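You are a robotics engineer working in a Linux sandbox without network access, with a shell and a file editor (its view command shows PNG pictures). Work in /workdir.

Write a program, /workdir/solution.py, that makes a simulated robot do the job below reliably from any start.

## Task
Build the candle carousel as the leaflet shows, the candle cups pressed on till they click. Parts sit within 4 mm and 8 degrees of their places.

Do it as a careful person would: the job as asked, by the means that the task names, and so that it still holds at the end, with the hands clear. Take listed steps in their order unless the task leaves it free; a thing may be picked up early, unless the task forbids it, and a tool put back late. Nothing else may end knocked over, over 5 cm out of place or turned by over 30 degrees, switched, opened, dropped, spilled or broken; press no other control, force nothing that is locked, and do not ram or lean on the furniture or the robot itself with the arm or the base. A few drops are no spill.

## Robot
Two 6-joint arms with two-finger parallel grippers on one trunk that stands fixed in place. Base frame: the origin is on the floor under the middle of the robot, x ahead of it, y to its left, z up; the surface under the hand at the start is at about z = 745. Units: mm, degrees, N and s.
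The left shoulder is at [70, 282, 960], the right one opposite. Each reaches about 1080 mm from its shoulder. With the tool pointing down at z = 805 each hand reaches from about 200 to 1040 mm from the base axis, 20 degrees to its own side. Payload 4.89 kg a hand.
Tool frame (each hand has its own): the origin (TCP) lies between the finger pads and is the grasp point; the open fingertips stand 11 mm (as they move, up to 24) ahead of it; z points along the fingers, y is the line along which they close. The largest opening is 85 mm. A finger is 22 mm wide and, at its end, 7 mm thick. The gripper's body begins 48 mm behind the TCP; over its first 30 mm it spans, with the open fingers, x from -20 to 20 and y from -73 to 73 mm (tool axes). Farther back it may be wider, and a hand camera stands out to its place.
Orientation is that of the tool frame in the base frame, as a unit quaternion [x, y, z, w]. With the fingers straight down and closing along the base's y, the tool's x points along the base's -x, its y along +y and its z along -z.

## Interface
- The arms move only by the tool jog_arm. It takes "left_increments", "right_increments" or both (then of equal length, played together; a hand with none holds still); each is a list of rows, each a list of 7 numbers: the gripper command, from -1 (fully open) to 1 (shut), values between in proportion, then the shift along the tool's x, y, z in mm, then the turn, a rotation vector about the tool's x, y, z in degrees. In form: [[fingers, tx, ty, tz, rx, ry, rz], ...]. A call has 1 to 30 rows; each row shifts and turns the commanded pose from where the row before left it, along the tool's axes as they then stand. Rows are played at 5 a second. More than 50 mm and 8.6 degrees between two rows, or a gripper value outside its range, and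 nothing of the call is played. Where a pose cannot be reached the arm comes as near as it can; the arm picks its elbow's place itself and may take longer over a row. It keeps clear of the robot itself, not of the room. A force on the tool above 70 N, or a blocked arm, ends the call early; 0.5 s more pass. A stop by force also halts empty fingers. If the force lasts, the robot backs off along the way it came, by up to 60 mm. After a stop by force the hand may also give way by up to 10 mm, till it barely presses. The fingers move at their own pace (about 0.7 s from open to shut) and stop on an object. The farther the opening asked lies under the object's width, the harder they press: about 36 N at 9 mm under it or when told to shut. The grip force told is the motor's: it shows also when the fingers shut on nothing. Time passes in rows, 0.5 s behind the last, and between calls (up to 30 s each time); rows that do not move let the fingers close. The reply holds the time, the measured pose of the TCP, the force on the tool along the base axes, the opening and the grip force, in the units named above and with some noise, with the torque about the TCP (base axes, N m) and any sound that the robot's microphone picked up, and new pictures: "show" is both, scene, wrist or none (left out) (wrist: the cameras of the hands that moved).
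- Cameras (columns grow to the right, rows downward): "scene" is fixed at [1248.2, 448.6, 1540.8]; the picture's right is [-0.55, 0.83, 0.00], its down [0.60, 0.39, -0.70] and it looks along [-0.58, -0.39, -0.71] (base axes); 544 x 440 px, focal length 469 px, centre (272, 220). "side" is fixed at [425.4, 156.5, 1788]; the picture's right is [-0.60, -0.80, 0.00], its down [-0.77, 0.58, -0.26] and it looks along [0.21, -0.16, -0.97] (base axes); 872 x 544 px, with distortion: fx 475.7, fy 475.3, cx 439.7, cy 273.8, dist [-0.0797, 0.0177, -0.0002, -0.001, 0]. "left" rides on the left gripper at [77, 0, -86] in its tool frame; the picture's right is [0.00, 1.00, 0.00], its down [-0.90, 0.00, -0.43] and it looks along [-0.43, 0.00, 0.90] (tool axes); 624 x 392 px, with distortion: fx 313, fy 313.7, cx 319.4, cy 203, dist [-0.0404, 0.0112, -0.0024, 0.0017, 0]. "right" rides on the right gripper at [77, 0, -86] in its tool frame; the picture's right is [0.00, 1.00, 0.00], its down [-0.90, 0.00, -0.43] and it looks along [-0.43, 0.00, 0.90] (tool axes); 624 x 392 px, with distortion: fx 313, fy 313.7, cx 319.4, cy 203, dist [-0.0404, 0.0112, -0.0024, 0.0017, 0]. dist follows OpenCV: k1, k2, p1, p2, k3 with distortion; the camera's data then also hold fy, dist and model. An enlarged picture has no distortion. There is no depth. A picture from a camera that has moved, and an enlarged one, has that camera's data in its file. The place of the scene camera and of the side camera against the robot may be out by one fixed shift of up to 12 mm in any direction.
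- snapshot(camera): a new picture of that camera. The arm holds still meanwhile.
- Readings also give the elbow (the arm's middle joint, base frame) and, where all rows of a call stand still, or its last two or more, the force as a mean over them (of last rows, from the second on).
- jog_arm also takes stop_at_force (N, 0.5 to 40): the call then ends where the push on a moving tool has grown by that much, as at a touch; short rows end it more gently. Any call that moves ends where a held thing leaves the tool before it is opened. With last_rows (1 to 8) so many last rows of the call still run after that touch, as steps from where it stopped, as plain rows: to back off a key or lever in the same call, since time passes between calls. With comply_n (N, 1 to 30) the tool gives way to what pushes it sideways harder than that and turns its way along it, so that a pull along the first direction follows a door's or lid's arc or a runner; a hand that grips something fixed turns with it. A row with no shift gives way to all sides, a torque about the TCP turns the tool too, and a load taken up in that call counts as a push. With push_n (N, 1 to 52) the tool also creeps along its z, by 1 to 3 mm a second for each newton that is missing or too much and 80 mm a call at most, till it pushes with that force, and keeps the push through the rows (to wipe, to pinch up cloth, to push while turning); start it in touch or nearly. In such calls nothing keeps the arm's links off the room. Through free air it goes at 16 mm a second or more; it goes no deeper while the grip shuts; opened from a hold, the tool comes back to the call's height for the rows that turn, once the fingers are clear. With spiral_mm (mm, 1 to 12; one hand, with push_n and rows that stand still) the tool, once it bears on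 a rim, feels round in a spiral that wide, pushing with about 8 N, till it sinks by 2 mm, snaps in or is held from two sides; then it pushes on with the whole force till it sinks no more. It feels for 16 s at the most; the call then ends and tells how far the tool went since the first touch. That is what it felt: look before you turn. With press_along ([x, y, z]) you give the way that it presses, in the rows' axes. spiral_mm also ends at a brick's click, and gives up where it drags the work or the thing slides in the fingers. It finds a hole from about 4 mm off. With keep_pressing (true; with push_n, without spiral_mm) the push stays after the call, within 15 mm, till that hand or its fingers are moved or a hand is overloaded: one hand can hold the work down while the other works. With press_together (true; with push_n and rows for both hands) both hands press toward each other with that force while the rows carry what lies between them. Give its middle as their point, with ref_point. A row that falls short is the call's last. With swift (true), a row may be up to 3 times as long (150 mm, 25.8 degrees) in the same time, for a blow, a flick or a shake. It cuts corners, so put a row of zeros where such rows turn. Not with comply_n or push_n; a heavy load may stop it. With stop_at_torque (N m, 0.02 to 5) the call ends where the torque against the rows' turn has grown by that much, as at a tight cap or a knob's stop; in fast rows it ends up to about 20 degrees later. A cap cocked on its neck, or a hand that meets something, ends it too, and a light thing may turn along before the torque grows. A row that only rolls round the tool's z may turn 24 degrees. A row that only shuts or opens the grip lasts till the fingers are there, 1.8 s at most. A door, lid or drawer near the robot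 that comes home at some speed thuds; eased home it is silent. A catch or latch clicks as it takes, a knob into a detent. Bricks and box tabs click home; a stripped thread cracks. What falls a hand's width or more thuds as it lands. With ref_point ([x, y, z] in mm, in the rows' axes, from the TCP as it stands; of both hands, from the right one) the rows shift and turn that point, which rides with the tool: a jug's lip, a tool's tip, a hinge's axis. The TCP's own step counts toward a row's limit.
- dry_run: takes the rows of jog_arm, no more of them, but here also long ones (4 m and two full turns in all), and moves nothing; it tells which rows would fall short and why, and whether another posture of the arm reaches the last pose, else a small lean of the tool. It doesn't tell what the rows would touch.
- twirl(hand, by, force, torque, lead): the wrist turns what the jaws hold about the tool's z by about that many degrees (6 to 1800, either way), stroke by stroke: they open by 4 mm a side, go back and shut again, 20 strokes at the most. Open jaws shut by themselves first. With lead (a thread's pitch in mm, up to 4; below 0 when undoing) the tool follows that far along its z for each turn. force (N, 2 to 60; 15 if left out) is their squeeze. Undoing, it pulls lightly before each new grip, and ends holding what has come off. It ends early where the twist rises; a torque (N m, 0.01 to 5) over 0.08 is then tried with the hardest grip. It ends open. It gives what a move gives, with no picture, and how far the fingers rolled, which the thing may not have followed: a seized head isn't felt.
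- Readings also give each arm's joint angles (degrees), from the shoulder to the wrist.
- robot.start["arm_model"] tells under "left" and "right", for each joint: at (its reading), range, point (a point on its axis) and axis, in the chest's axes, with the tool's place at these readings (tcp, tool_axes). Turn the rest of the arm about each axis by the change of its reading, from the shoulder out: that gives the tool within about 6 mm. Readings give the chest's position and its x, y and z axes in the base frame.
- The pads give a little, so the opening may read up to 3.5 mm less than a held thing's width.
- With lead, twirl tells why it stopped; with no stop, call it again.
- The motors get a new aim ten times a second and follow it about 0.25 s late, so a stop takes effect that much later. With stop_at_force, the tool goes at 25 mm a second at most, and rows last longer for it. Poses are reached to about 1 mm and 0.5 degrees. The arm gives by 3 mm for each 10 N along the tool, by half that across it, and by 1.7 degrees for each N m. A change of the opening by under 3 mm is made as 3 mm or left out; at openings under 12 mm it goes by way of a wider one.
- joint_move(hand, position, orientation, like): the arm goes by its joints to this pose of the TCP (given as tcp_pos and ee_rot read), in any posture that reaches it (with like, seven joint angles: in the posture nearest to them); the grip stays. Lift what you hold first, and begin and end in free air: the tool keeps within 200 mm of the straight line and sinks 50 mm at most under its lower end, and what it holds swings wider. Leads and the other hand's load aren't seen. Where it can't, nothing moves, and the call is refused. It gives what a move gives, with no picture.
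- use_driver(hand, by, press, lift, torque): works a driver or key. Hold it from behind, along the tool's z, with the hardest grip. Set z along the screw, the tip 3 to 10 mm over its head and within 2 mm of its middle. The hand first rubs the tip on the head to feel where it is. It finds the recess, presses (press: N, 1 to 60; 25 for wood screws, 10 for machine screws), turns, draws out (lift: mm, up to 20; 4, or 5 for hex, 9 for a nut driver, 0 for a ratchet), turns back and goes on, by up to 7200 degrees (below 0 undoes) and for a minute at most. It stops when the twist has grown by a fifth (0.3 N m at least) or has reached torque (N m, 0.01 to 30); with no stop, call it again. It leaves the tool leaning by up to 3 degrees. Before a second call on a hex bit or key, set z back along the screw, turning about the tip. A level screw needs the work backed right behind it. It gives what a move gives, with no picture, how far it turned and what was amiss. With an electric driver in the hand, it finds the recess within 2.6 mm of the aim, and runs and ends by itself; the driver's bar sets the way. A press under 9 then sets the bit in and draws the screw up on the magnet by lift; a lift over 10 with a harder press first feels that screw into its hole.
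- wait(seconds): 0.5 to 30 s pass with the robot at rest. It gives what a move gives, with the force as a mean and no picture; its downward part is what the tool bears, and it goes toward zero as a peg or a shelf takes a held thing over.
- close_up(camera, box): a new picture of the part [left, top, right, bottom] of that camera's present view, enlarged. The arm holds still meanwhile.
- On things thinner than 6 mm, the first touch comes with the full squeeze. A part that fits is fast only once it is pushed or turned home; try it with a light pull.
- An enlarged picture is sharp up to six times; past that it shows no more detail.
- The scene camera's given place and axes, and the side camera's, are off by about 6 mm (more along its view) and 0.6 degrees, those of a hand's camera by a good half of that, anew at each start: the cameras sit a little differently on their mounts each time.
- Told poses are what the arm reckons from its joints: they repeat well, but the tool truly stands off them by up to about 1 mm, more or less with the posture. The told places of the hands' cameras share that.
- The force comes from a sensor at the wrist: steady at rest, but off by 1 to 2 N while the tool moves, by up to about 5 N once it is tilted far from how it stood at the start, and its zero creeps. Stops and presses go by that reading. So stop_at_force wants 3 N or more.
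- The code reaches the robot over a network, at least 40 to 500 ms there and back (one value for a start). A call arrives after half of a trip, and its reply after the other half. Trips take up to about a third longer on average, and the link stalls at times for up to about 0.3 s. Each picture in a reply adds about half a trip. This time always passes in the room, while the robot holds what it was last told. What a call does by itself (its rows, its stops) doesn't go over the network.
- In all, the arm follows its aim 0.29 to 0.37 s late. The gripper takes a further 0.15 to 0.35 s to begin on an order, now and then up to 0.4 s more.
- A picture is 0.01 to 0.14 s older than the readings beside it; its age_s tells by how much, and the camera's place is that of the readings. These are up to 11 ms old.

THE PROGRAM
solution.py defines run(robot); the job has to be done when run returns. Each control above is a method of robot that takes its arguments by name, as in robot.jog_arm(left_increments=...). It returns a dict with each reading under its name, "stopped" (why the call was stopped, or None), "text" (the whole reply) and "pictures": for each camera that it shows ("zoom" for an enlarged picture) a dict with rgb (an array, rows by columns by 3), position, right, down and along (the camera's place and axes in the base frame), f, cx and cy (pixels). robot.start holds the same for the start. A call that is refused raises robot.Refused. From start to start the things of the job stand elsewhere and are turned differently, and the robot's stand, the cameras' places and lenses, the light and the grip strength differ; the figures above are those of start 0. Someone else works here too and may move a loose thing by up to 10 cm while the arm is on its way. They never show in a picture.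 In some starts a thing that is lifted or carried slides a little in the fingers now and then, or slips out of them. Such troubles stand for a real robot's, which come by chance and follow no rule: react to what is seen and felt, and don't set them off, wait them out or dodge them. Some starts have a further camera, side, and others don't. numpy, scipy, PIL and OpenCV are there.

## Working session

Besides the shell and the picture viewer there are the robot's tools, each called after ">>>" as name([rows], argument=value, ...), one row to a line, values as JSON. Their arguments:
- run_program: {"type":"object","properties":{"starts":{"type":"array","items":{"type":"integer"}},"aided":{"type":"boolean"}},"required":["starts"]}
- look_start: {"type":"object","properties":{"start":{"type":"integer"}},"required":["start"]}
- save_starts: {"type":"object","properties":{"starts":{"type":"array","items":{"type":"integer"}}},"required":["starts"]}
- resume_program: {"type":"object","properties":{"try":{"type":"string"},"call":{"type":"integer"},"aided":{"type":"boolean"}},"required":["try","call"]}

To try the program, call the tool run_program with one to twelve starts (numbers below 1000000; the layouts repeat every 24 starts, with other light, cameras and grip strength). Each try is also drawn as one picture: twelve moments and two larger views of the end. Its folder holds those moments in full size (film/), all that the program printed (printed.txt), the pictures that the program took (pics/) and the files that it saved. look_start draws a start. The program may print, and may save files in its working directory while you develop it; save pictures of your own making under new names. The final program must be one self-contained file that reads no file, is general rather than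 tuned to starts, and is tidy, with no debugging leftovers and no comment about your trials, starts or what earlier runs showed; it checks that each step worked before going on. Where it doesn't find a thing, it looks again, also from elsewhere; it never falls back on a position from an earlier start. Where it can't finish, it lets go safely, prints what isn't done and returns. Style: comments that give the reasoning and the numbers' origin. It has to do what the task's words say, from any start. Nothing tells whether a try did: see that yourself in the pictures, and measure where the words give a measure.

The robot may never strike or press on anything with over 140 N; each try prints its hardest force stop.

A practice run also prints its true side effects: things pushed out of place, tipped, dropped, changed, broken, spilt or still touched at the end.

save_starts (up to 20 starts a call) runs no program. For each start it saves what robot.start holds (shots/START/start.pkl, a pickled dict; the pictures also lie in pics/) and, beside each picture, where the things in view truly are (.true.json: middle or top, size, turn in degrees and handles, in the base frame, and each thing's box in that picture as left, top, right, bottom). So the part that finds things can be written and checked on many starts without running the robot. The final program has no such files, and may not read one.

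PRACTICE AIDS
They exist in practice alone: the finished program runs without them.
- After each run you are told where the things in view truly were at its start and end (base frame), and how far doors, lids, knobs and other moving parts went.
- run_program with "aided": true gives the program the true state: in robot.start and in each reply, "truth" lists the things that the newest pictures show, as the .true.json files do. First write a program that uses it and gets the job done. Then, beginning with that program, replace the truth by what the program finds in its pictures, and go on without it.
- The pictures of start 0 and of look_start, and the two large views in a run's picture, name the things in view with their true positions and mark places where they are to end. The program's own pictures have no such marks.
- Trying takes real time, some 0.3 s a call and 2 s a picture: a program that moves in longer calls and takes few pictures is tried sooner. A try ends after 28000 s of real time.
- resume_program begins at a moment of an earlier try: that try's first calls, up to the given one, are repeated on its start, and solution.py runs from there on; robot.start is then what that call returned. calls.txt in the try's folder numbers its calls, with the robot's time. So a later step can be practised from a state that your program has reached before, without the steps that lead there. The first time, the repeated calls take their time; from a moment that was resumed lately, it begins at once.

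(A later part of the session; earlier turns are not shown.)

```bash
cd /workdir && cat src/k_job.py
```

```text
# ---------------------------------------------------------------------------------------------
# Building.
# ---------------------------------------------------------------------------------------------

GIVE = 0.3  # mm that the arm gives along the tool for each newton

# The ways to put a part down for a new grasp: first those that leave it right side up, then those that leave
# it on its side, as half a turn takes two goes. A vane rolled by -50 to 35 degrees settles right side up;
# so do a cup, a finial and a disc that lean by much less than the 55, 38 and 80 degrees at which they would tip over.
LAY_BY_RESTS = {"cup": [[np.eye(4), turn(Y, 25)], [RESTS["cup"][3]]], "spindle": [RESTS["spindle"][1:]],
                "finial": [[np.eye(4), turn(Y, 20)]], **{disc: [[np.eye(4), turn(Y, 30)]] for disc in PEG_PERIOD},
                "vane": [[RESTS["vane"][0], *(turn(X, roll) for roll in (0, -48, 30))],
                         [turn(X, roll) for roll in (-90, 90, -108, 104)]]}


class Job(Bench):
    def lacking(self):
        """The kinds that are not yet all in the carousel, in the leaflet's order, with how many are not."""
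        built = [p.kind for p in self.room.parts if p.parent]
        return {kind: KIT[kind] - built.count(kind) for kind in SEATS if built.count(kind) < KIT[kind]}

    def seat_targets(self, kind):
        """The free seats, their poses and their costs. Far seats go first, as fewer grasps reach them."""
        seats = self.free_seats(kind)
        poses = [seat_pose(kind, *seat) for seat in seats]
        ranges = np.array([min(norm(t[:3, 3] - arm.kin.shoulder) for arm in self.ready) for t in poses])
        return seats, poses, (ranges.max() - ranges) / 60

    def lay_by_targets(self, part, *others):
        """Sets of poses to put a part down in, with costs and the drop allowed; last come those that don't right it."""
        for rests in LAY_BY_RESTS.get(part.kind, [[np.eye(4)]]) + [[pose(t[:3, :3])] for t in (part.pose, *others)]:
            poses, penalties = lay_bys(self.room, part, rests, self.random)
            if poses:
                yield poses, penalties, 12 if part.kind == "vane" or rests[0][2, 2] < 1 else 0

    def plan(self, part):
        """(arm, stance for taking, stance for putting): to a seat if some grasp serves for that, or to a lay-by."""
        arm = self.arm_for(part.centre)
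        handicaps = {other: 1.5 * (other is not arm) for other in self.ready}
        if part.kind not in (*PEG_PERIOD, "vane"):
            part.pose = part.pose @ turn(Z, heading(part.pose[2, :3]))  # so that one spin has the fingers close level
        # A cup is pressed on hard, and under that load a leaning arm would give way sideways.
        options = [g for g in grasps(part.kind) if part.kind != "cup" or g.pitch < 20]
        plan = plan_move(self.room, part, options, handicaps, *self.seat_targets(part.kind)[1:])
        part.regrasp = not plan
        if part.regrasp:
            rough = [g for other in self.ready for g in rough_grasps(self.room, other, part, self.random)]
            options = grasps(part.kind) + rough
            plans = (plan_move(self.room, part, options, handicaps, *targets) for targets in self.lay_by_targets(part))
            plan = next(filter(None, plans), None)
        return plan

    def fetch(self, kind):
        """Takes up one more part of a kind, with a grasp that can seat it if there is one."""
        for first in (True, False, False, False):
            if kind in self.missing() and (first or not self.loose(kind)):
                self.search(kind)
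        if kind not in self.lacking():  # It has turned up in its seat.
            return
        if not self.loose(kind):
            raise Impasse(f"a {kind} is nowhere to be found")
        # First what lies on the carousel, and then what the arm that is out can take.
        part = min(self.loose(kind), key=lambda p: (p.tries, norm(p.centre - self.base.centre) > 100,
                                                    self.arm_for(p.centre) is not self.active, -p.centre[2]))
        part.tries += 1
        arm, was = self.arm_for(part.centre), part.centre
        local = move(inv(self.room.mat), was)
        views = self.views_of(arm, part.outline(22), 3, [part])
        self.review(views, local - 60, local + 60, part)
        near = [p for p in self.loose(kind) if p is part or norm(p.centre - was) < 30]
        if not near:
            raise Setback(f"a {kind} is no longer where it was", was)
        part = min(near, key=lambda p: norm(p.centre - was))
        plan = self.plan(part)
        if plan:
            self.pick(plan[0], part, plan[1])
        elif part.tries > 1:  # By now any neighbour of its kind that can be taken has gone.
            self.shove(part)
            raise Setback(f"a {kind} lay where no grasp gets at it", part.centre)

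    def shove(self, part):
        """Pushes a part out of a tight place, with too little force to harm what it may meet."""
        plan = plan_shove(self.room, sorted(self.ready, key=lambda arm: arm is not self.active), part, self.random)
        if plan:
            arm, tool, way, stroke = plan
            self.enter(arm, tool, way, 0, 0)
            self.room.strike(part)
            arm.creep(shift(stroke) @ tool, 5, 2)
            arm.creep(tool)

    def pick(self, arm, part, stance):
        grasp, blockers = stance.grasp, self.room.blockers(part)
        part.pose = stance.tool @ grasp.hold
        self.enter(arm, stance.tool, stance.retreat, 35, grasp.opening)
        # A last look: the part may have been moved, and from here the arm's own errors cancel.
        view = arm.look(part.outline(8))
        t = fit(part.shape, part.pose, [view], belief(0.6, 1), 2, blockers)
        in_view = len(visible_edges(part.shape, t, view, blockers)[0]) > 30
        if in_view and support(part.shape, t, [view], blockers) < 0.35:
            self.room.strike(part)
            raise Setback(f"a {part.kind} is no longer where it was", part.centre)
        tool = t @ inv(grasp.hold)
        arm.creep(tool, 6, 4)
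        short = (inv(arm.at) @ tool)[:3, 3]
        if norm(short) > (2.5 if part.tries < 2 else 4):  # A shallower hold will do rather than none.
            grasp.cost += 0.5  # so that another grasp gets its turn
            raise Setback("something is in the fingers' way", part.centre)
        arm.grip(0)
        if not grasp.narrowest < arm.opening < grasp.width + 2:
            grasp.cost += 0.5
            arm.grip(grasp.opening)
            raise Setback(f"the fingers have not shut squarely on a {part.kind}", part.centre)
        self.room.parts.remove(part)
        part.tries = 0
        hold = shift(short * [1, 0, 1]) @ grasp.hold  # The fingers have centred it.
        if grasp.rough:
            hold = squared(part.kind, hold, grasp.width, arm.opening)
        arm.held, arm.grasp, arm.narrowest = (part, hold), grasp, grasp.narrowest
        self.lift(arm, shift(stance.lift) @ tool)
        self.check_hold(arm)

    def lift(self, arm, top):
        """Raises a part into free air. Near the table's edge it goes slantwise toward the mat, if there is room."""
        arm.way_out = top
        if self.room.from_edge(top[:3, 3]) < 75:
            clear = shift((MAT_THICKNESS + 5) * Z) @ arm.aim
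            for slant in (1.5, 0.7):
                way, gap = self.room.shaft(arm, clear, unit(Z + slant * self.room.mat[:3, 0]), arm.opening,
                                           self.room.things(), arm.held, least=4)
                if gap > 0 and arm.creep(clear, 15):
                    arm.way_out = shift(way) @ clear
                    break
        arm.withdraw()

    def check_hold(self, arm, also=np.zeros((0, 3))):
        """Measures how the part lies in the fingers. Gives the picture, which shows the points in `also` too."""
        part, hold = arm.held
        view = arm.look(np.vstack([move(arm.at @ hold, 1.1 * part.shape.corners), also]))
        shape, tool = part.shape, view.tool
        view.blockers = [(fingers(round(arm.opening) - 2), tool)]  # Edges that graze a pad show poorly.
        pads = np.array([0, 0, fingertip(arm.opening) - 7])
        guess, pivot = tool @ hold, move(inv(hold), pads)
        if part.kind in PEG_PERIOD:  # A disc rolls a little as the pads close on its boss.
            rolled = [guess @ turn(Z, a) for a in sorted(range(-20, 21, 2), key=abs)]
            guess = max(rolled, key=lambda t: support(shape, t, [view]))
        # Between the pads a part can slide in their plane and turn about the line of closing, and little else.
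        # One picture tells little along its line of sight, so the plainer story wins unless it fits clearly worse.
        plumb = tool @ turn(Y, -np.degrees(np.arctan2(tool[2, 0], -tool[2, 2])))
        firm, sagged = belief((0.7, 0.5, 0.7), 1, tool), belief((0.7, 0.5, 5), 1, plumb)
        swung = belief((3, 0.5, 5), (1.5, 15, 1.5), plumb)
        poses = [fit(shape, guess, [view], prior, reach, pivot=pivot)
                 for prior, reach in ((firm, 2), (sagged, 5), (swung, 5))]
        scores = [support(shape, t, [view], slack=0.35) for t in poses]
        if max(scores) < 0.6:
            starts = [tool @ shift([x, 0, z]) @ turn_about(pads, Y, a) @ hold
                      for x, z, a in corners(range(-9, 10, 3), range(-6, 16, 3), range(-30, 31, 10))]
            start = max(starts, key=lambda t: support(shape, t, [view], slack=1.5))
            poses.append(fit(shape, guess, [view], swung, 3, pivot=pivot, start=start))
            scores.append(support(shape, poses[-1], [view], slack=0.35))
        t = poses[int(np.argmax(np.maximum(scores, 0.42) + [0.13, 0.09, 0, 0][:len(scores)]))]
        arm.held = (part, inv(tool) @ t)
        view.blockers.append((shape, t))
        return view

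    def stance_for(self, arm, *targets):
        """The best way to have the part in the hand at one of the targets, or None.

        The hold has been measured by now, so the gaps that were planned for its errors may be used up.
        """
        part, hold = arm.held
        grasp = Grasp(hold, arm.grasp.width, arm.grasp.opening)
        result = cheapest([Stances(self.room, arm, part, [grasp], *targets, least=0.2)])
        return result and result[1][0]

    def let_go(self, arm, stance):
        """Opens the fingers, once the arm no longer presses, and takes the hand away."""
        if arm.force[2] > 3:
            arm.go(shift(GIVE * (arm.force[2] - 1.5) * Z) @ arm.aim)
        (part, hold), arm.held = arm.held, None
        part.pose, part.tries = arm.at @ hold, 0
        self.room.parts.append(part)
        arm.grip(stance.grasp.opening)
        arm.way_out = shift(stance.retreat) @ arm.aim

    def put_down(self, arm):
        """Puts the part in the hand down on a free spot of the mat."""
        part, hold = arm.held
        stances = (self.stance_for(arm, *targets) for targets in self.lay_by_targets(part, DOWN @ hold))
        stance = next(filter(None, stances), None)
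        if not stance:
            raise Impasse(f"there is no place to put a {part.kind} down")
        self.enter(arm, stance.tool, stance.lift, 25)
        if part.tries < 3:
            part.tries += 1
            self.check_hold(arm)
        tool = stance.tool @ stance.grasp.hold @ inv(arm.held[1])
        if not stance.allows(self.room, arm, tool):
            return
        if arm.creep(shift(5 * Z) @ tool, 5):
            arm.creep(shift(-1.5 * Z) @ tool, 4, 1.5)
        self.let_go(arm, stance)
        arm.withdraw()

    def insert(self, arm):
        """Seats the part in the hand."""
        part = arm.held[0]
        part.tries += 1
        seats, poses, penalties = self.seat_targets(part.kind)
        stance = part.tries <= 4 and self.stance_for(arm, poses, penalties)
        if not stance:
            arm.grasp.cost += 1  # so that another grasp gets its turn
            part.regrasp, part.tries = True, 0
            return
        parent, seat = seats[stance.target]
        depth = SEATS[part.kind][2]
        mouth = move(poses[stance.target], np.array(corners((-18, 18), (-18, 18), (depth - 12, depth + 4))))
        toward = heading(parent.centre - arm.kin.shoulder)
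        turns = [stance.tool] + [leaning(toward, tilt, toward) for tilt in (0, 25)]
        views = self.views_of(arm, np.vstack([parent.outline(5), mouth]), 2, [parent], turns)
        if not self.follow(parent, views):
            raise Setback(f"the {parent.kind} is not as it was", parent.centre)
        stance = self.stance_for(arm, [seat_pose(part.kind, parent, seat)])
        if not stance:
            return
        home = inv(parent.pose) @ stance.tool @ stance.grasp.hold
        self.enter(arm, stance.tool, stance.lift, depth + 14)
        self.follow(parent, views + [self.check_hold(arm, mouth)])
        home = parent.pose @ home
        if not (stance.allows(self.room, arm, home @ inv(arm.held[1])) and self.push_home(arm, home, depth)):
            return
        self.let_go(arm, stance)
        self.mount(part, parent, seat)
        arm.withdraw()
        if part.kind != "cup" and not self.verify(part):
            raise Setback(f"a {part.kind} has not stayed in its seat", part.centre)

    def push_home(self, arm, home, depth):
        """Slides the part in the hand to its pose `home` from `depth` mm above. Tells whether it got there."""
        def tool_at(height):
            return home @ shift(height * Z) @ inv(arm.held[1])

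        def height():
            return (inv(home) @ arm.at @ arm.held[1])[2, 3]

        # The chamfers take up about 2 mm. A repeated try aims a little to one side, another one each time.
        tries = arm.held[0].tries
        home = shift(ring(1.2 * (tries > 2), self.random.uniform(0, 360))) @ home
        if not arm.go(tool_at(depth + 10), stop_at_force=6) or not arm.creep(tool_at(depth + 2), 6, 3):
            return False
        if depth > 40 and arm.creep(tool_at(depth - 10), 6, 2):
            arm.creep(tool_at(10))  # Once threaded, a long way is gone faster.
        if arm.held[0].kind != "cup":
            for force in (5, 8, 12):
                arm.creep(tool_at(-5), force, 2)
                if height() < 1.5:
                    return True
            return False
        arm.creep(tool_at(-5), 5, 2)
        if height() > depth + 0.5:
            return False
        # A cup's catch holds it 3 to 5 mm high. Aiming below the seat loads the arm like a spring, up to about 60 N.
        for under in (3, 6, 9, 12, 14):
            arm.go(tool_at(-under), 2)
            clicked = "snap" in arm.text or "click" in arm.text
            if clicked or arm.stopped or arm.force[2] > 55:
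                break
        arm.go(tool_at(0), 3)
        if not clicked:
            self.check_hold(arm)
        return clicked or height() < 1.5

    def recover(self, setback):
        """Takes stock after a setback: first of the carousel, if that may have suffered, then of the loose parts."""
        if self.active:
            self.active.withdraw()
        if setback.near is not None:
            if self.room.from_axis(setback.near) < 170:
                self.inspect()
            self.scan(setback.near, 130)

    def build(self):
        """Each round does what comes next for the carousel as it is seen to be, so mishaps are made good."""
        self.get_bearings()
        setback, idle, fewest = None, 0, sum(KIT.values())
        while idle < 24:  # rounds since the carousel last grew; a part takes two, or four with a new grasp
            try:
                idle, lacking, last, setback = idle + 1, self.lacking(), setback, None
                if sum(lacking.values()) < fewest:
                    idle, fewest = 0, sum(lacking.values())
                    for arm in self.arms:
                        arm.balked.clear()
                due, held = next(iter(lacking), None), self.active.held
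                if last:
                    self.recover(last)
                elif held and (held[0].regrasp or held[0].kind != due):
                    self.put_down(self.active)
                elif held:
                    self.insert(self.active)
                elif due:
                    self.fetch(due)
                elif self.inspect():
                    return
            except Setback as trouble:
                setback = trouble
                print(f"Setback: {trouble}.")
        raise Impasse("the tries for the next part are used up")

    def finish(self):
        """Puts down what is still held and takes the hands clear."""
        arm = self.active
        for _ in range(4):
            try:
                while arm and arm.held:
                    self.put_down(arm)
                if arm:
                    self.park(arm)
                return
            except (Setback, Impasse):
                if arm.held and arm.way_out is None:  # Failing a free spot, straight down onto whatever is there.
                    top, arm.held = arm.aim, None
                    arm.creep(shift((self.room.mat[2, 3] - top[2, 3]) * Z) @ top, 4)
                    arm.grip(arm.grasp.opening)
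                    arm.way_out = top


def run(robot):
    job = None
    try:
        job = Job(robot)
        job.build()
        print("The carousel is built.")
    except (Impasse, Setback, robot.Refused) as reason:
        left = ", ".join(f"{n} x {kind}" for kind, n in (job.lacking() if job else KIT).items())
        print(f"Not done, as {reason}. Not in the carousel: {left}.")
    if job:
        job.finish()
```

```bash
cd /workdir && cat src/j_bench.py
```

```text
# ---------------------------------------------------------------------------------------------
# Looking round the bench, and keeping the room's model true to it.
# ---------------------------------------------------------------------------------------------

# In the leaflet's order: what each kind goes on, its seats there, and how far it slides to get home.
SEATS = {"cup": ("base", [shift(ring(PIN_CIRCLE, a, BASE_TOP)) for a in (0, 120, 240)], 6),
         "spindle": ("base", [shift(BASE_TOP * Z)], BUSH_TOP - BASE_TOP),
         "turntable": ("spindle", [shift(COLLAR_TOP * Z) @ turn(Z, 60)], 140 - COLLAR_TOP),
         "tree": ("turntable", [shift(ring(PEG_CIRCLE, a, 6)) for a in (0, 120, 240)], 9),
         "candle": ("cup", [shift(9 * Z)], 12),
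         "hub": ("spindle", [shift(122 * Z) @ turn(Z, 30)], 18),
         "vane": ("hub", [turn(Z, a) @ shift([TAB_CIRCLE, 0, 6]) for a in range(0, 360, 60)], 12),
         "finial": ("hub", [shift(24 * Z)], 8)}
WORKTOP = np.array([(-195, -530), (260, 500)])  # where parts can lie within reach, in the mat's frame


class Impasse(Exception):
    """The job cannot be finished."""


def seat_pose(kind, parent, seat):
    return parent.pose @ SEATS[kind][1][seat]


def first_sight(robot, arms):
    """The mat's pose from the first pictures; failing that, from new ones with the hands higher and tipped outward."""
    pictures = robot.start["pictures"]
    for _ in range(3):
        views = {name: whole_view(picture) for name, picture in pictures.items()}
        mat = find_mat(list(views.values()))
        if mat is not None:
            return fit(MAT + BASE.placed(BASE_ON_MAT), mat, [views[arm.name] for arm in arms],
                       belief((10, 10, 1), (0.1, 0.1, 1.5)), 15)
        for arm in arms:
            arm.go(shift(40 * Z) @ arm.aim @ turn(Y, -8))
            arm.rest = arm.at
        pictures = {name: robot.snapshot(camera=name)["pictures"][name] for name in pictures}
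    raise Impasse("the mat with the kit is nowhere to be seen")


class Bench:
    """Only one arm is out over the mat at a time; the other one waits, drawn back."""

    def __init__(self, robot):
        self.arms = [Arm(robot, name) for name in ("left", "right")]
        self.room = Room(self.arms, first_sight(robot, self.arms))
        self.base = self.room.base
        self.ready, self.active = [], None  # the arms whose cameras are calibrated, and the one that is out
        self.random = np.random.default_rng(2)

    # Getting about

    def travel(self, arm, goal, opening=None):
        """Takes the tool through free air to the goal. Tells whether there was a way.

        The fingers are set only there: where the way begins, the spindle may still stand between their links.
        """
        arm.withdraw()
        start, path = arm.aim, self.room.route(arm, goal)
        if path and not arm.jog(path):
            row = int(np.argmin([norm(t[:3, 3] - arm.at[:3, 3]) for t in path]))
            arm.way_out = [start, start, *path][row]  # two rows back along the way it came
            arm.balked.append(goal)
            raise Setback(f"the {arm.name} arm was stopped on its way", arm.at[:3, 3])
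        if path and opening not in (None, arm.asked):
            arm.grip(opening)
        return bool(path)

    def enter(self, arm, tool, way, height, opening=None):
        """Goes to free air along `way` from a tool pose, and from there in to that height over it."""
        self.use(arm)
        arm.balked.append(tool)  # until it has got there
        if not self.travel(arm, shift(way) @ tool, opening):
            raise Setback(f"the {arm.name} arm finds no way")
        arm.way_out = arm.aim
        if norm(way) > height and not arm.creep(shift(height * unit(way)) @ tool):
            raise Setback("something is in the hand's way", tool[:3, 3])
        arm.balked.pop()

    def park(self, arm):
        toward = heading(self.room.mat[:3, 3] - arm.kin.shoulder)
        for reach, part, height in itertools.product((370, 430, 500), (0.3, 0.6, 1), (1080, 1020)):
            place = arm.kin.shoulder * [1, 1, 0] + ring(reach, part * toward, height)
            if self.travel(arm, shift(place) @ leaning(0, 0, part * toward), 0):
                break
        arm.rest = arm.at

    def use(self, arm):
        if self.active not in (None, arm):
            self.park(self.active)
        self.active = arm

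    def arm_for(self, point, loyalty=80.0):
        """The nearer arm; the one that is out stays at work unless it is that much farther off."""
        if self.active and self.active.held:
            return self.active
        return min(self.ready, key=lambda arm: norm(point - arm.kin.shoulder) - loyalty * (arm is self.active))

    def views_of(self, arm, points, count, but=(), turns=None, **options):
        """Pictures of these points from different sides."""
        self.use(arm)
        arm.withdraw()
        toward = heading(points.mean(0) - arm.kin.shoulder)
        turns = turns or [leaning(toward, tilt, toward) for tilt in (10, 0, 30)]
        tools = self.room.outlooks(arm, points, turns, count, but, **options)
        tools.sort(key=lambda tool: norm(tool[:3, 3] - arm.aim[:3, 3]))
        return [arm.look(points) for tool in tools if self.travel(arm, tool)]

    # Getting started

    def feel(self, arm, base):
        """The base's pose with its height as a fingertip finds it, and how sure that height is.

        Pictures alone leave a doubt of about 1 mm between the base's height and the camera's.
        """
        toward = heading(base[:3, 3] - arm.kin.shoulder)
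        tool = shift(base[:3, 3] + ring(-40, toward, BASE_TOP + fingertip(0))) @ leaning(0, 0, toward)
        way, gap = self.room.shaft(arm, shift(15 * Z) @ tool, Z, 0, self.room.things())
        if gap >= TIGHTEST:
            self.enter(arm, tool, way + 15 * Z, 5, 0)
            if not arm.creep(shift(-5 * Z) @ tool, 3, 1) and abs(arm.at[2, 3] - tool[2, 3]) < 3:
                return shift((arm.at[2, 3] - tool[2, 3]) * Z) @ base, 0.1
        return base, 3

    def calibrate(self, arm):
        """Learns how a hand's camera sits, with the hand turned and tipped every way over the base."""
        toward, views = heading(self.base.centre - arm.kin.shoulder), []
        for tilt, roll in ((30, 0), (10, 90), (15, 170), (0, 0), (10, -90), (30, -110)):
            views += self.views_of(arm, self.base.outline(9), 1, [self.base], [leaning(toward, tilt, toward - roll)])
        if len(views) < 3:
            return
        mount, base = fit_mount(self.base.pose, 3, views)
        if support(BASE, base, views) < 0.55:
            self.find_base(views)
            return
        mount, base = fit_mount(*self.feel(arm, base), views)
        if not self.ready:
            self.base.pose = base
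            self.room.lay_out(shift((base[2, 3] - self.room.mat[2, 3]) * Z) @ self.room.mat)
        arm.mount, arm.tint = mount, mat_tint(views, self.room.mat, self.room.blockers())
        if norm(self.base.pose[:3, 3] - base[:3, 3]) < 3:  # Any more than that, and the base has been moved.
            arm.bias = self.base.pose[:3, 3] - base[:3, 3]
        else:
            self.base.pose = base
        self.ready.append(arm)

    def get_bearings(self):
        for arm in self.arms:
            self.park(arm)
        for arm in self.arms * 2:
            if arm not in self.ready and norm(self.base.centre - arm.kin.shoulder) < 1060:
                self.calibrate(arm)
        if not self.ready:
            raise Impasse("no hand camera gets a clear view of the base")
        mat = self.room.mat
        behind = move(mat, corners(np.linspace(180, 400, 3), np.linspace(-300, 300, 5), (0, 220)))
        for arm in self.ready[::-1]:
            toward = heading(behind.mean(0) - arm.kin.shoulder)
            turns = [leaning(toward, tilt, heading(mat[:3, 0])) for tilt in (30, 15)]
            leaflet = find_leaflet(self.views_of(arm, behind, 3, turns=turns, distances=(450, 550)), mat)
            if leaflet:
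                self.room.leaflet = leaflet
                break
        views = self.sweep()
        whole = join([MAT] + [shape.placed(t) for shape, t in FIXTURES])
        self.room.lay_out(fit(whole, mat, views, belief((5, 5, 0.02), (0.01, 0.01, 1)), 8, [(BASE, self.base.pose)]))
        # The spindle has too little colour to be found by it, so its holder is the first place to look.
        self.room.parts.append(Thing("spindle", SHAPES["spindle"], self.room.mat @ FIXTURES[-1][1]))
        self.review(views, *WORKTOP, self.room.parts[-1])
        if not self.missing().get("spindle"):
            self.room.clutter = SHAPES["candle"].high[2] + 6

    # Loose parts

    def loose(self, kind=None):
        return [p for p in self.room.parts if p is not self.base and not p.parent and kind in (None, p.kind)]

    def missing(self):
        """How many of each kind are unaccounted for."""
        known = [p.kind for p in self.room.parts] + [arm.held[0].kind for arm in self.arms if arm.held]
        return {kind: n - known.count(kind) for kind, n in KIT.items() if n > known.count(kind)}

    def sweep(self, jitter=0.0):
        """Pictures of the whole worktop, two of each of twelve overlapping tiles."""
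        mat, views = self.room.mat, []
        tile = np.array(corners(np.linspace(-85, 85, 4), np.linspace(-140, 140, 4), (0, 30)))
        tiles = [move(mat, tile + [x, y, 0] + jitter * self.random.uniform(-1, 1, 3) * [1, 1, 0])
                 for y in (-390, -140, 110, 360) for x in (-130, 10, 150)]
        for arm in sorted(self.ready, key=lambda arm: arm is not self.active):
            for points in tiles:
                if self.arm_for(points.mean(0), 0) is arm:
                    toward = heading(points.mean(0) - arm.kin.shoulder)
                    turns = [leaning(toward, tilt, heading(mat[:3, 0])) for tilt in (0, 15, 30)]
                    views += self.views_of(arm, points, 2, turns=turns, distances=(300, 380))
        return views

    def review(self, views, low, high, doubted=None):
        """Brings the loose parts up to date with the views, and looks for missing ones in a box of the mat's frame.

        A part is struck off if its colour has gone; the doubted one is unless its edges are confirmed too.
        """
        loose = self.loose()
        finder = Finder(self.room, views, loose)
        for part in loose:
            best = finder.best_views(part.centre)
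            clear = [view for view in best if view.sees(part.outline(), finder.known).mean() > 0.8]
            if len(clear) >= 2 or part is doubted:
                seen = finder.refine(part.kind, part.pose, best)
                if seen:
                    part.pose = seen.pose
                elif part is doubted or finder.judge(part.kind, part.pose, clear).colour < 0.15:
                    self.room.strike(part)
        if self.missing():
            found = Finder(self.room, views).find(self.missing(), low, high)
            self.room.parts += [Thing(seen.kind, SHAPES[seen.kind], seen.pose) for seen in found]
        for part in self.loose():
            self.adopt(part)

    def scan(self, point, radius, doubted=None):
        """Looks over the worktop round a point."""
        local = move(inv(self.room.mat), point)
        middle = np.clip(local[:2], *WORKTOP)
        low, high = np.clip([middle - radius, middle + radius], *WORKTOP)
        points = move(self.room.mat, corners(*np.linspace(low, high, 3).T, (0, np.clip(local[2], 20, 150))))
        self.review(self.views_of(self.arm_for(point), points, 3), low, high, doubted)

    def search(self, kind):
        """Looks for a missing part all over the worktop, and then closely wherever its colour shows."""
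        views = self.sweep(40)
        self.review(views, *WORKTOP)
        if kind == "spindle":  # Upright in its holder or in the bush, it shows no colour of its own.
            for t in (self.room.fixtures[-1].pose, seat_pose(kind, self.base, 0)):
                if kind in self.missing():
                    self.room.parts.append(Thing(kind, SHAPES[kind], t))
                    self.scan(self.room.parts[-1].centre, 40, self.room.parts[-1])
        for seed in list(itertools.islice(Finder(self.room, views).seeds(TELLING_PAINT[kind], *WORKTOP), 5)):
            if kind in self.missing():
                self.scan(seed, 25 + 1.5 * SHAPES[kind].radius)

    # The carousel

    def free_seats(self, kind):
        on, seats, _ = SEATS[kind]
        return [(parent, seat) for parent in self.room.parts for seat in range(len(seats))
                if parent.kind == on and (parent.parent or parent is self.base)
                and not any((p.kind, p.parent, p.seat) == (kind, parent, seat) for p in self.room.parts)]

    def mount(self, part, parent, seat):
        """Enters a part as being in its seat. Only a disc keeps the turn that it was seen to have."""
        part.parent, part.seat = parent, seat
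        if part.kind not in PEG_PERIOD:
            self.room.set_pose(part, seat_pose(part.kind, parent, seat))

    @staticmethod
    def sits(kind, t, seat):
        """Whether a part at this pose is home, well within the 4 mm and 8 degrees asked for.

        A disc that is level at the right height can only be on the spindle, whose own place is harder to measure.
        """
        miss = inv(seat) @ t
        askew = np.degrees(norm(rotvec(miss))) if kind == "vane" else angle_between(miss[:3, 2], Z)
        return abs(miss[2, 3]) < 2.2 and norm(miss[:2, 3]) < (10 if kind in PEG_PERIOD else 3.5) and askew < 6.5

    def adopt(self, part):
        """A loose part that is seen in a free seat belongs to the carousel."""
        for parent, seat in self.free_seats(part.kind):
            if self.sits(part.kind, part.pose, seat_pose(part.kind, parent, seat)):
                self.mount(part, parent, seat)

    def follow(self, thing, views, reach=3.0):
        """Measures anew where a piece of the carousel is: the base slides, the spindle leans and the discs spin."""
        fixed = [p for p in self.room.parts if p.parent is thing and "spindle" not in (p.kind, thing.kind)]
        shape = join([thing.shape] + [p.shape.placed(inv(thing.pose) @ p.pose) for p in fixed])
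        blockers = self.room.blockers(thing, *fixed)
        guess, prior = thing.pose, belief((3, 3, 0.02), (0.01, 0.01, 3))
        if thing.parent:
            guess, prior = seat_pose(thing.kind, thing.parent, thing.seat), belief((2, 2, 0.4), (1, 1, 3))
            guess = guess @ turn(Z, heading((inv(guess) @ thing.pose)[:3, 0]))
        starts = [thing.pose]
        if thing.kind == "spindle":  # With 1.1 degrees of play in the bush, its tip can sway by its own width.
            starts += [guess @ turn(ring(1, a), 1.1) for a in range(0, 360, 60)]
        t = max((fit(shape, guess, views, prior, reach, blockers, np.zeros(3), start) for start in starts),
                key=lambda t: support(shape, t, views, blockers))
        if thing.kind in PEG_PERIOD or reach > 3:
            half = 180 if fixed else PEG_PERIOD.get(thing.kind, 120) // 2
            spin = max(range(-half, half, 3),
                       key=lambda a: support(shape, t @ turn(Z, a), views[:2], blockers, 1.2) - abs(a) / 5000)
            t = fit(shape, guess @ turn(Z, spin), views, prior, 2, blockers, np.zeros(3), t @ turn(Z, spin))
        if support(shape, t, views, blockers) < 0.45:
            return False
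        if thing.kind == "spindle":  # The discs on it are measured better by themselves.
            thing.pose = t
        else:
            self.room.set_pose(thing, t)
        return True

    def find_base(self, views):
        """Finds the base by its colour after it has been moved, by up to 100 mm or a little more."""
        steps = np.arange(-126, 127, 6)
        poses = np.array([shift(self.room.mat[:3, :2] @ xy) for xy in corners(steps, steps)]) @ self.base.pose
        finder = Finder(self.room, views, [p for p in self.room.parts if p is self.base or p.parent])
        before = self.base.pose
        self.room.set_pose(self.base, poses[finder.colour(BASE, poses, views)[0].argmax()])
        if not self.follow(self.base, views, 8):
            self.room.set_pose(self.base, before)

    def seated(self, part, views):
        """Whether the views show a part in its seat."""
        if part.kind in ("spindle", *PEG_PERIOD):
            self.follow(part, views)
        seen = Finder(self.room, views, [part]).refine(part.kind, part.pose, views, 2)
        return seen.edges > 0.4 and self.sits(part.kind, seen.pose, seat_pose(part.kind, part.parent, part.seat))

    def verify(self, part):
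        """Looks closely at a part that ought to be in its seat. If it is not, it counts as loose or as missing."""
        parent, arm, views = part.parent, self.arm_for(part.centre), []
        both = part.outline(12) if parent is self.base else np.vstack([part.outline(), parent.outline()])
        for points, count, but in ((both, 2, [part, parent]), (part.outline(15), 3, [part])):
            views += self.views_of(arm, points, count, but)
            self.follow(parent, views)
            if self.seated(part, views):
                return True
        part.parent = part.seat = None
        self.scan(part.centre, 60, part)
        return part.parent is not None

    def inspect(self):
        """Goes over the whole carousel. Tells whether all its parts are still in their seats."""
        built = [p for p in self.room.parts if p.parent]
        points = np.vstack([p.outline() for p in [self.base, *built]])
        views = self.views_of(self.arm_for(self.base.centre), points, 4, [self.base, *built])
        if not self.follow(self.base, views):
            self.find_base(views)
        for disc in (p for p in built if p.kind in PEG_PERIOD):
            self.follow(disc, views)
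        # From the top down: what bears a seated part is in its own seat, though little of it may show.
        # A cup that has clicked stays on.
        sound = True
        for part in sorted(built, key=lambda p: -list(SEATS).index(p.kind)):
            if part.kind != "cup" and not any(p.parent is part for p in self.room.parts):
                sound &= self.seated(part, views) or self.verify(part)
        return sound
```

```bash
cd /workdir && sed -n '/ 915 /,$p' runs/031_start1364/log.txt | cut -c1-260 | grep -v "^ *[0-9]* *[0-9]* *flip" | head -120
```

```text
  915  313   follow turntable True [ 0.4  0.2  0.4  0.1 -1.  -0.5] yaw 58 
  915  314   sits tree True [-0.  -0.1  0. ][ 0.   0.1 -0.1]
  915  314   verified tree[778  -7 830]t0
  915  314  > fetch candle d065 call 448
  915  314   > search candle
  989  320    review d066 24 gone [] new ['candle[971 -44 758]t77'] moved [] missing {}
 1002  321   review d067 3 gone [] new [] moved [] missing {}
 1002  323   plan candle[837 178 785]t0 left  close [-0.  1. -0.] dir [ 0.3  0.  -1. ] cost 1.1 tip [ 3.7  0.  22.1] w 13.8 27 tilts 15 15 target 0 of 3 1.0s
 1012  323   creep 6 True off [-0.2  0.4 -0.4 -0.   0.1  0.1] F [-0.2  0.8  0.9] w 26.8
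 1017  323   hold [-0.5 -0.1  0.4  0.4 -0.6 -0.1] sup 0.84 w 14.0 d068
 1017  323  > insert left d069 call 512
 1023  323   follow cup True [ 0.2  0.4  0.4  0.2 -0.6  0. ] yaw 0 
 1028  324   hold [-0.3  0.1  0.4 -0.2 -0.4  0.1] sup 0.71 w 14.0 d070
 1028  324   follow cup True [ 0.  -0.1 -0.  -0.1 -0.1 -0. ] yaw 0 
 1031  324   creep 6 True off [-0.1  0.2  0.4  0.1 -0.1  0.1] F [-1.   0.8  0. ] w 14.0
 1034  324   creep 5 False off [ 0.4 -0.2  4.7  0.1 -0.1  0.1] F [-0.1  1.   1.1] w 14.0
 1042  324   follow cup True [ 0.  -0.3 -0.1 -0.4  0.6 -0. ] yaw -0 
 1042  324   sits candle True [-0.1  0.2  0. ][0.3 0.1 2.2]
 1042  324   verified candle[885  -8 812]t0
 1042  324  > fetch candle d071 call 528
 1049  325   review d072 3 gone [] new [] moved [] missing {}
 1049  326   plan candle[864 287 785]t0 left  close [-0.  1. -0.] dir [-0.  0. -1.] cost 1.1 tip [-0.  0. 22.] w 13.8 27 tilts 0 0 target 0 of 2 1.8s
 1059  327   creep 6 True off [ 0.4  0.1  0.1 -0.1  0.1 -0.1] F [-0.3 -1.   0.7] w 27.2
 1064  327   hold [-0.4 -0.   0.2  0.4 -0.6  0. ] sup 0.74 w 14.0 d073
 1064  327  > insert left d074 call 541
 1070  328   follow cup True [-0.1 -0.1  0.8 -0.4  0.6  0. ] yaw 0 
 1075  329   hold [-0.   0.1  0.1 -0.1  0.  -0. ] sup 0.69 w 14.0 d075
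 1075  329   follow cup True [-0.  -0.1 -0.2 -0.  -0.   0. ] yaw 0 
 1078  329   creep 6 True off [ 0.2  0.5  0.   0.3  0.  -0. ] F [ 0.5 -0.7  0.5] w 14.0
 1081  329   creep 5 False off [ 0.   0.   4.8  0.3  0.  -0. ] F [ 0.7 -0.9  0.8] w 14.0
 1089  329   follow cup True [-0.2 -0.1  0.1 -0.1  0.3  0. ] yaw 0 
 1089  330   sits candle True [0.1 0.4 0. ][ 0.6 -0.1  0.1]
 1089  330   verified candle[775  57 812]t1
 1089  330  > fetch candle d076 call 557
 1096  330   review d077 3 gone [] new [] moved [] missing {}
 1096  330   NO PLAN candle[970 -43 759]t76 1 0.1s
 1096  332   NO PLAN candle[970 -43 759]t76 8 0.2s
 1096  336   NO PLAN candle[970 -43 759]t76 96 3.6s
 1096  336  > fetch candle d078 call 563
 1109  336   review d079 3 gone [] new [] moved [] missing {}
 1109  336   NO PLAN candle[970 -43 759]t76 1 0.1s
 1109  338   NO PLAN candle[970 -43 759]t76 8 0.2s
 1109  341   NO PLAN candle[970 -43 759]t76 96 2.9s
 1109  341   > shove candle[970 -43 759]t76 d080
 1109  343    shove plan ('right', array([  4.2, -18.8,  -4.6]), array([ 0.3,  0.7, -0.6]), array([-8.7, 49.2,  0. ])) 1.6s
 1138  343    creep 5 False off [ 2.7 -3.9  0.1 -0.2  0.1  0.1] F [-0.1  1.5 -0.4] w 0.0
 1141  343   !! Setback a candle lay where no grasp gets at it
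 1141  343  > recover a candle lay where no grasp gets at it
 1147  343   > inspect 
 1158  344    follow base True [-0.1 -0.3 -0.  -0.   0.   0.1] yaw 0 
 1158  349    follow turntable True [-0.2  0.2 -0.4 -0.1 -0.3  0. ] yaw 58 
 1158  349    sits candle True [ 0.2  0.4 -1.1][  0.4  -0.7 -10.9]
 1158  350    sits candle True [ 0.1  0.6 -0.9][ 0.2 -0.1  5.8]
 1158  350    sits tree True [-0.1 -0.2 -0.1][-0.1  0.1  5.6]
 1158  350    sits tree True [ 0.3  0.1 -0.3][-0.1 -0.2  1.9]
 1158  351    sits tree True [ 0.1 -0.2  0.2][-0.3 -0.   2.2]
 1158  351   > scan [970.4 -43.3 758.5] 130
 1172  353    review d081 3 gone [] new ['candle[948   1 752]t91'] moved [] missing {}
 1172  353  > fetch candle d082 call 590
 1180  353   review d083 3 gone [] new [] moved [('candle[948   2 751]t90', [1.0, 1.0, -1.0, 1.0, -6.0, 0.0])] missing {}
 1180  353   NO PLAN candle[948   2 751]t90 1 0.1s
 1180  355   NO PLAN candle[948   2 751]t90 8 0.1s
 1180  355   NO PLAN candle[948   2 751]t90 96 0.1s
 1180  355  > fetch candle d084 call 596
 1189  356   review d085 3 gone [] new [] moved [('candle[948   3 752]t90', [0.0, 0.0, 0.0, -0.0, -5.0, 0.0])] missing {}
 1189  356   NO PLAN candle[948   3 752]t90 1 0.1s
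 1189  358   NO PLAN candle[948   3 752]t90 8 0.1s
 1189  358   NO PLAN candle[948   3 752]t90 96 0.1s
 1189  358   > shove candle[948   3 752]t90 d086
 1189  369    shove plan None 10.7s
 1189  369   !! Setback a candle lay where no grasp gets at it
 1189  369  > recover a candle lay where no grasp gets at it
 1189  369   > inspect 
 1211  370    follow base True [-0.   0.2 -0.  -0.   0.  -0. ] yaw -0 
 1211  375    follow turntable True [-0.   0.   0.2 -0.1 -0.1  0.1] yaw 59 
 1211  375    sits candle True [-0.2  0.4 -0.6][ 0.4 -0.6 -6.6]
 1211  376    sits candle True [-0.   0.3 -0.6][0.  0.1 6.1]
 1211  376    sits tree True [-0.2 -0.   0. ][ 0.  0. -4.]
 1211  376    sits tree True [ 0.1  0.  -0. ][-0.2 -0.3 -0.8]
 1211  377    sits tree True [ 0.2 -0.3  0.5][-0.5 -0.2  3.8]
 1211  377   > scan [948.3   2.5 751.6] 130
 1225  377    review d087 3 gone [] new [] moved [] missing {}
 1225  377  > fetch candle d088 call 616
 1231  378   review d089 3 gone [] new [] moved [('candle[948   2 752]t89', [0.0, 1.0, 1.0, 1.0, -6.0, 1.0])] missing {}
 1231  378   NO PLAN candle[948   2 752]t89 1 0.1s
 1231  380   NO PLAN candle[948   2 752]t89 8 0.1s
 1231  380   NO PLAN candle[948   2 752]t89 96 0.1s
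 1231  380   > shove candle[948   2 752]t89 d090
 1231  392    shove plan None 12.0s
 1231  392   !! Setback a candle lay where no grasp gets at it
 1231  392  > recover a candle lay where no grasp gets at it
 1231  392   > inspect 
 1255  393    follow base True [ 0.1 -0.1 -0.  -0.   0.   0. ] yaw -0 
 1255  398    follow turntable True [-0.   0.  -0.1  0.   0.  -0.1] yaw 58 
 1255  398    sits candle True [-0.1  0.3 -0.5][ 0.3 -0.7 -7.2]
 1255  399    sits candle True [ 0.   0.3 -0.8][-0.1 -0.   5.4]
 1255  399    sits tree True [-0.1 -0.1 -0. ][ 0.1 -0.1 -4.3]
 1255  400    sits tree True [ 0.2  0.1 -0.1][-0.  -0.2 -5.7]
 1255  400    sits tree True [ 0.2 -0.3  0.3][-0.4 -0.2  3. ]
 1255  400   > scan [947.8   2.4 752.2] 130
 1270  400    review d091 3 gone [] new [] moved [] missing {}
 1270  400  > fetch candle d092 call 636
 1276  401   review d093 3 gone [] new [] moved [] missing {}
 1276  401   NO PLAN candle[948   2 752]t89 1 0.1s
 1276  404   NO PLAN candle[948   2 752]t89 8 0.1s
 1276  404   NO PLAN candle[948   2 752]t89 96 0.1s
 1276  404   > shove candle[948   2 752]t89 d094
 1276  415    shove plan None 10.8s
 1276  415   !! Setback a candle lay where no grasp gets at it
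 1276  415  > recover a candle lay where no grasp gets at it
 1276  415   > inspect 
 1299  416    follow base True [-0.   0.1 -0.   0.   0.   0.1] yaw -0 
 1299  420    follow turntable True [-0.  -0.   0.1  0.1  0.1 -0.1] yaw 58 
 1299  421    sits candle True [ 0.4  0.5 -0.8][  0.6  -1.  -11. ]
 1299  421    sits candle True [ 0.   0.3 -0.5][-0.  -0.2  5.2]
 1299  421    sits tree True [-0.1 -0.1 -0.1][-0.   0.   2.6]
 1299  422    sits tree True [ 0.3  0.2 -0.3][ 0.  -0.2  2.1]
 1299  422    sits tree True [ 0.2 -0.1  0.2][-0.2 -0.1 -0.4]
 1299  422   > scan [947.7   2.4 752.2] 130
 1312  423    review d095 3 gone [] new [] moved [] missing {}
```

```bash
cd /workdir && cat src/f_room.py
```

```text
# ---------------------------------------------------------------------------------------------
# What is where, and how an arm gets about between it.
# ---------------------------------------------------------------------------------------------

MARGIN = 10.0  # free space round the hand on its travels; it cuts corners a little
TIGHTEST = 1.5  # the least gap on slow moves: places are known to about 1 mm
GROUND_GRACE = 1.5  # A fingertip that brushes the mat upsets nothing, so gaps to the ground count as this much wider.


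class Thing:
    """A part or a fixture. A part in the carousel has a parent, and rides with it."""

    def __init__(self, kind, shape, t):
        self.kind, self.shape, self.pose = kind, shape, t
        self.parent = self.seat = None
        self.tries = 0
        self.regrasp = False  # whether, once in a hand, it is to be put down again for a better grasp

    @property
    def centre(self):
        return move(self.pose, self.shape.middle)

    def outline(self, margin=0.0):
        """A few points round the thing, for a camera to aim at."""
        points = self.shape.corners[::len(self.shape.corners) // 40 + 1]
        return move(self.pose, points + margin * unit(points - self.shape.middle))

    def touches(self, other):
        return self.shape.nearest(move(inv(self.pose) @ other.pose, other.shape.points)[None], 2)[0] < 2

    def rides_on(self, other):
        return self.parent is not None and (self.parent is other or self.parent.rides_on(other))


class Room:
    def __init__(self, arms, mat):
        self.arms = arms
        self.base = Thing("base", BASE, mat @ BASE_ON_MAT)
        self.parts = [self.base]  # and the parts that are known, but for one in a hand
        self.ghosts = []  # parts that were not found where they had been
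        # Until they have been looked at, the leaflet may be anywhere behind the mat, and the 140 mm spindle anywhere.
        self.leaflet = box("white", (160, 600), (-500, 500), (-10, 330), 100).placed(mat)
        self.clutter = 160.0
        self.lay_out(mat)

    def lay_out(self, mat):
        self.mat = mat
        self.fixtures = [Thing("fixture", shape, mat @ t) for shape, t in FIXTURES]
        self.ground = (MAT + TABLE).placed(mat)
        self.walls = WALLS.placed(mat)

    def things(self, *but):
        return [thing for thing in self.fixtures + self.parts if thing not in but]

    def blockers(self, *but):
        return [(thing.shape, thing.pose) for thing in self.things(*but)]

    def strike(self, part):
        """Takes a part as missing. It may only have been overlooked, so travel still goes round its place."""
        self.parts.remove(part)
        self.ghosts.append(part)

    def set_pose(self, thing, t):
        change = t @ inv(thing.pose)
        for other in self.parts:
            if other is thing or other.rides_on(thing):
                other.pose = change @ other.pose

    def floor(self, points):
        """The height of the base, the mat or the table under each point."""
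        local = move(inv(self.mat), points)
        on_mat = np.all(np.abs(local[..., :2]) <= MAT.high[:2], -1)
        return self.mat[2, 3] - MAT_THICKNESS * ~on_mat + BASE_TOP * (self.from_axis(points) < 86)

    def from_edge(self, points):
        """How far these points lie behind the table's front edge."""
        return move(inv(self.mat), points)[..., 0] - TABLE.low[0]

    def from_axis(self, points):
        """How far these points lie from the carousel's axis."""
        return norm((points - self.base.centre)[..., :2])

    def exposure(self, points):
        """From 0 to about 1, the harm of a fall from these points: off the table, or into the carousel."""
        scatter = 90 + 0.5 * (points[..., 2] - self.mat[2, 3])
        return (np.maximum(1 - self.from_edge(points) / scatter, 0)
                + 0.35 * np.clip((150 - self.from_axis(points)) / 60, 0, 1))

    def elbow_room(self, arm, tools):
        """Quick test of many tool poses: the free space between the arm's links and walls, table and leaflet."""
        q, balls = arm.kin.solve(tools)
        good = arm.kin.usable(q)
        gaps = np.full(len(tools), -99.0)
        found = [shape.nearest(balls[good], 2 * BALL) for shape in (self.walls, self.ground, self.leaflet)]
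        gaps[good] = np.min(found, 0) - BALL - arm.berth
        return gaps

    def above_clutter(self, tools, opening, held=None):
        """Whether hand and load pass over any loose part, even one that has been moved since it was seen."""
        points = gripper(round(opening)).corners
        if held:
            points = np.vstack([points, move(held[1], held[0].shape.corners)])
        return (points @ tools[:, 2, :3].T + tools[:, 2, 3]).min(0) >= self.mat[2, 3] + self.clutter

    def gaps(self, arm, tools, opening, held=None, things=None, touching=()):
        """The free space round arm, hand and load at each tool pose, up to 15 mm; -99 if out of reach.

        things: what to keep clear of, if not all. The load may touch the ground and those in `touching`.
        """
        cap = 15.0
        gaps = self.elbow_room(arm, tools)
        good = gaps > -99
        if not good.any():
            return gaps
        tools = tools[good]
        hand = gripper(round(opening))
        outline = move_each(tools, np.vstack([hand.points[::3], hand.corners]))
        balls = arm.kin.solve(tools)[1]
        found = [gaps[good], self.ground.nearest(outline, cap) + GROUND_GRACE]
        found += [shape.nearest(outline, cap) for shape in (self.walls, self.leaflet)]
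        if held:
            found.append(self.leaflet.nearest(move_each(tools @ held[1], held[0].shape.corners), cap) + MARGIN / 2)
        for other in self.arms:
            if other is not arm:  # Even if it is out now, it will have drawn back by then.
                theirs = np.vstack([other.kin.solve(other.rest[None])[1][0], move(other.rest, hand.corners)])
                mine = np.concatenate([balls, move_each(tools, hand.corners)], 1)
                found.append(norm(mine[:, :, None] - theirs).min((1, 2)) - 2 * BALL - MARGIN)
        back = inv(tools)
        for thing in self.things() + self.ghosts if things is None else things:
            size, centre = thing.shape.radius + cap, thing.centre
            if norm(balls - centre).min() < size + BALL:
                found.append(thing.shape.nearest(move(inv(thing.pose), balls), cap + BALL) - BALL)
            bodies = [(hand, back)]
            if held and thing not in touching:
                bodies.append((held[0].shape, inv(held[1]) @ back))
            for body, frames in bodies:
                near = body.nearest(move_each(frames, centre[None]), size) < size
                if near.any():
                    found.append(np.full(len(tools), cap))
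                    found[-1][near] = body.nearest(move_each(frames[near] @ thing.pose, thing.shape.points), cap)
        gaps[good] = np.min(found, 0)
        return gaps

    def shaft(self, arm, tool, way, opening, things, held=None, touching=(), least=TIGHTEST):
        """The straight move from a tool pose into free air, and the tightest gap on it (-99 if under `least`)."""
        moves = np.r_[0, 3, 6, np.arange(10, 220, 10)][:, None] * way
        tools = np.array([shift(m) @ tool for m in moves])
        high = self.above_clutter(tools, opening, held)
        tightest, further = np.inf, [*touching, *self.ghosts]  # Only the end has to be clear of these too.
        for first, last in ((0, 4), (4, 11), (11, 17), (17, len(moves))):
            for k, gap in enumerate(self.gaps(arm, tools[first:last], opening, held, things, touching), first):
                tightest = min(tightest, gap)
                if tightest < least:
                    return moves[k], -99.0
                if high[k] and gap >= MARGIN and self.gaps(arm, tools[k:k + 1], opening, held, further)[0] >= MARGIN:
                    return moves[k], tightest
        return moves[-1], -99.0

    def free_leg(self, arm, a, b):
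        """Rows for a straight move through free air, or None. Near a low or tight end, the way may be so too."""
        path = np.array([a, *arm.kin.glide(a, b)])
        low = ~self.above_clutter(path, arm.opening, arm.held)
        if np.any(low & (norm(path[:, :2, 3] - a[:2, 3]) > 30) & (norm(path[:, :2, 3] - b[:2, 3]) > 30)):
            return None
        for measure in (lambda: self.elbow_room(arm, path), lambda: self.gaps(arm, path, arm.opening, arm.held)):
            gaps = measure()
            rising, sinking = (np.cumprod(g < MARGIN - 1).astype(bool) & (g >= max(g[0], -20) - 1)
                               for g in (gaps, gaps[::-1]))
            if not np.all(((gaps >= MARGIN - 1) | rising | sinking[::-1])[2:]):
                return None
        return thinned(a, list(path[1:]), 30 if arm.held else 45)

    def route(self, arm, goal):
        """Rows that take the tool through free air to the goal, as directly as may be; None if there is no way.

        A detour has a corner near each end: higher up, drawn toward the shoulder, or farther from the walls.
        """
        def detours(t):
            back = unit((arm.kin.shoulder - t[:3, 3]) * [1, 1, 0])
            inward = -self.mat[:3, 1] * np.sign(move(inv(self.mat), t[:3, 3])[1])
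            lifts = max(arm.aim[2, 3], goal[2, 3]) - t[2, 3] + np.array([0, 30, 70, 120, 180, 260])
            moves = np.array(corners([0, *lifts], (0, 60, 200), (0, 60, 140))) @ [Z, back, inward]
            vias = np.array([shift(m) @ t for m in np.unique(moves, axis=0)])
            vias = vias[self.above_clutter(vias, arm.opening, arm.held) & (self.elbow_room(arm, vias) > MARGIN)]
            return vias[self.gaps(arm, vias, arm.opening, arm.held) >= MARGIN]

        if self.gaps(arm, goal[None], arm.opening, arm.held)[0] < 0:
            return None
        direct = self.free_leg(arm, arm.aim, goal)
        if direct:
            return direct
        firsts, lasts = detours(arm.aim), detours(goal)
        a, b = firsts[:, None, :3, 3], lasts[None, :, :3, 3]
        lengths = norm(a - arm.aim[:3, 3]) + norm(b - a) + norm(goal[:3, 3] - b)
        if arm.held:
            lengths += 300 * (self.exposure(a) + self.exposure(b))
        first_leg = functools.lru_cache(None)(lambda i: self.free_leg(arm, arm.aim, firsts[i]))
        last_leg = functools.lru_cache(None)(lambda k: self.free_leg(arm, lasts[k], goal))
        for _ in range(150):
            if not np.isfinite(lengths).any():
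                break
            i, k = np.unravel_index(lengths.argmin(), lengths.shape)
            if not first_leg(i):
                lengths[i] = np.inf
            elif not last_leg(k):
                lengths[:, k] = np.inf
            elif middle := self.free_leg(arm, firsts[i], lasts[k]):
                return first_leg(i) + middle + last_leg(k)
            else:  # Ways close to a blocked one are likely to be blocked too.
                lengths += 50 * (norm(a - a[i]) < 50) + 50 * (norm(b - b[:, k]) < 50)
                lengths[i, k] = np.inf
        return None

    def outlooks(self, arm, points, turns, count, but=(), distances=(150, 190, 240, 300, 380)):
        """Up to `count` tool poses from which the hand camera sees these points well, from different sides.

        turns: the tool's orientations to choose from, the favourite first.
        but: the things that the points belong to.
        """
        centre, points = (points.min(0) + points.max(0)) / 2, points[::len(points) // 100 + 1]
        lens, camera = arm.lens, CAMERA @ arm.mount
        rays = unit(corners(np.linspace(-0.6, 0.6, 5), np.linspace(-0.45, 0.45, 5), [1]))
        spots = move(camera, np.concatenate([d * rays for d in distances]))
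        tools = np.array([pose(r[:3, :3], centre - r[:3, :3] @ spot) for r in turns for spot in spots])
        merit = -np.repeat(np.minimum(np.arange(len(turns)), 1) * 0.5, len(spots)) - arm.shyness(tools)
        if arm.held:
            merit -= 2.5 * self.exposure(tools[:, :3, 3])
        good = self.above_clutter(tools, arm.opening, arm.held) & (self.elbow_room(arm, tools) > MARGIN)
        tools, merit = tools[good], merit[good]
        if not len(tools):
            return []
        local = move_each(inv(tools), points).reshape(-1, 3)
        q = move(inv(camera), local)
        seen = np.all(np.abs(q[:, :2]) < q[:, 2:] * np.array(lens["rgb"].shape[1::-1]) * 0.46 / lens["f"], 1)
        load = [(arm.held[0].shape, arm.held[1])] if arm.held else []
        for shape, t in [(fingers(round(arm.opening)), np.eye(4)), *load]:
            seen[seen] = ~shape.hides(move(inv(t), local[seen]), move(inv(t), camera[:3, 3]), 2)
        eyes = (tools @ camera)[:, :3, 3]
        seen = seen.reshape(len(tools), -1)
        merit += 2 * seen.mean(1) - norm(eyes - centre) / 400
        merit[seen.mean(1) < 0.4] = -np.inf
        chosen, checked, blockers = [], np.zeros(len(tools), bool), self.blockers(*but)
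        while len(chosen) < count and np.isfinite(merit).any():
            angles = [angle_between(eyes - centre, eyes[k] - centre) for k in chosen]
            apart = np.min([np.full(len(eyes), 35.0), *angles], 0)
            merit[apart < 10] = -np.inf
            order = [k for k in np.argsort(-merit - apart / 35) if np.isfinite(merit[k])]
            if order and checked[order[0]]:
                chosen.append(order[0])
                continue
            some = [k for k in order if not checked[k]][:8]  # The slow tests are run on the best few alone.
            checked[some] = True
            for k, gap in zip(some, self.gaps(arm, tools[some], arm.opening, arm.held)):
                merit[k] -= np.inf if gap < MARGIN else 2 * np.mean(seen[k] & hidden(points, eyes[k], blockers))
        return [tools[k] for k in chosen]
```

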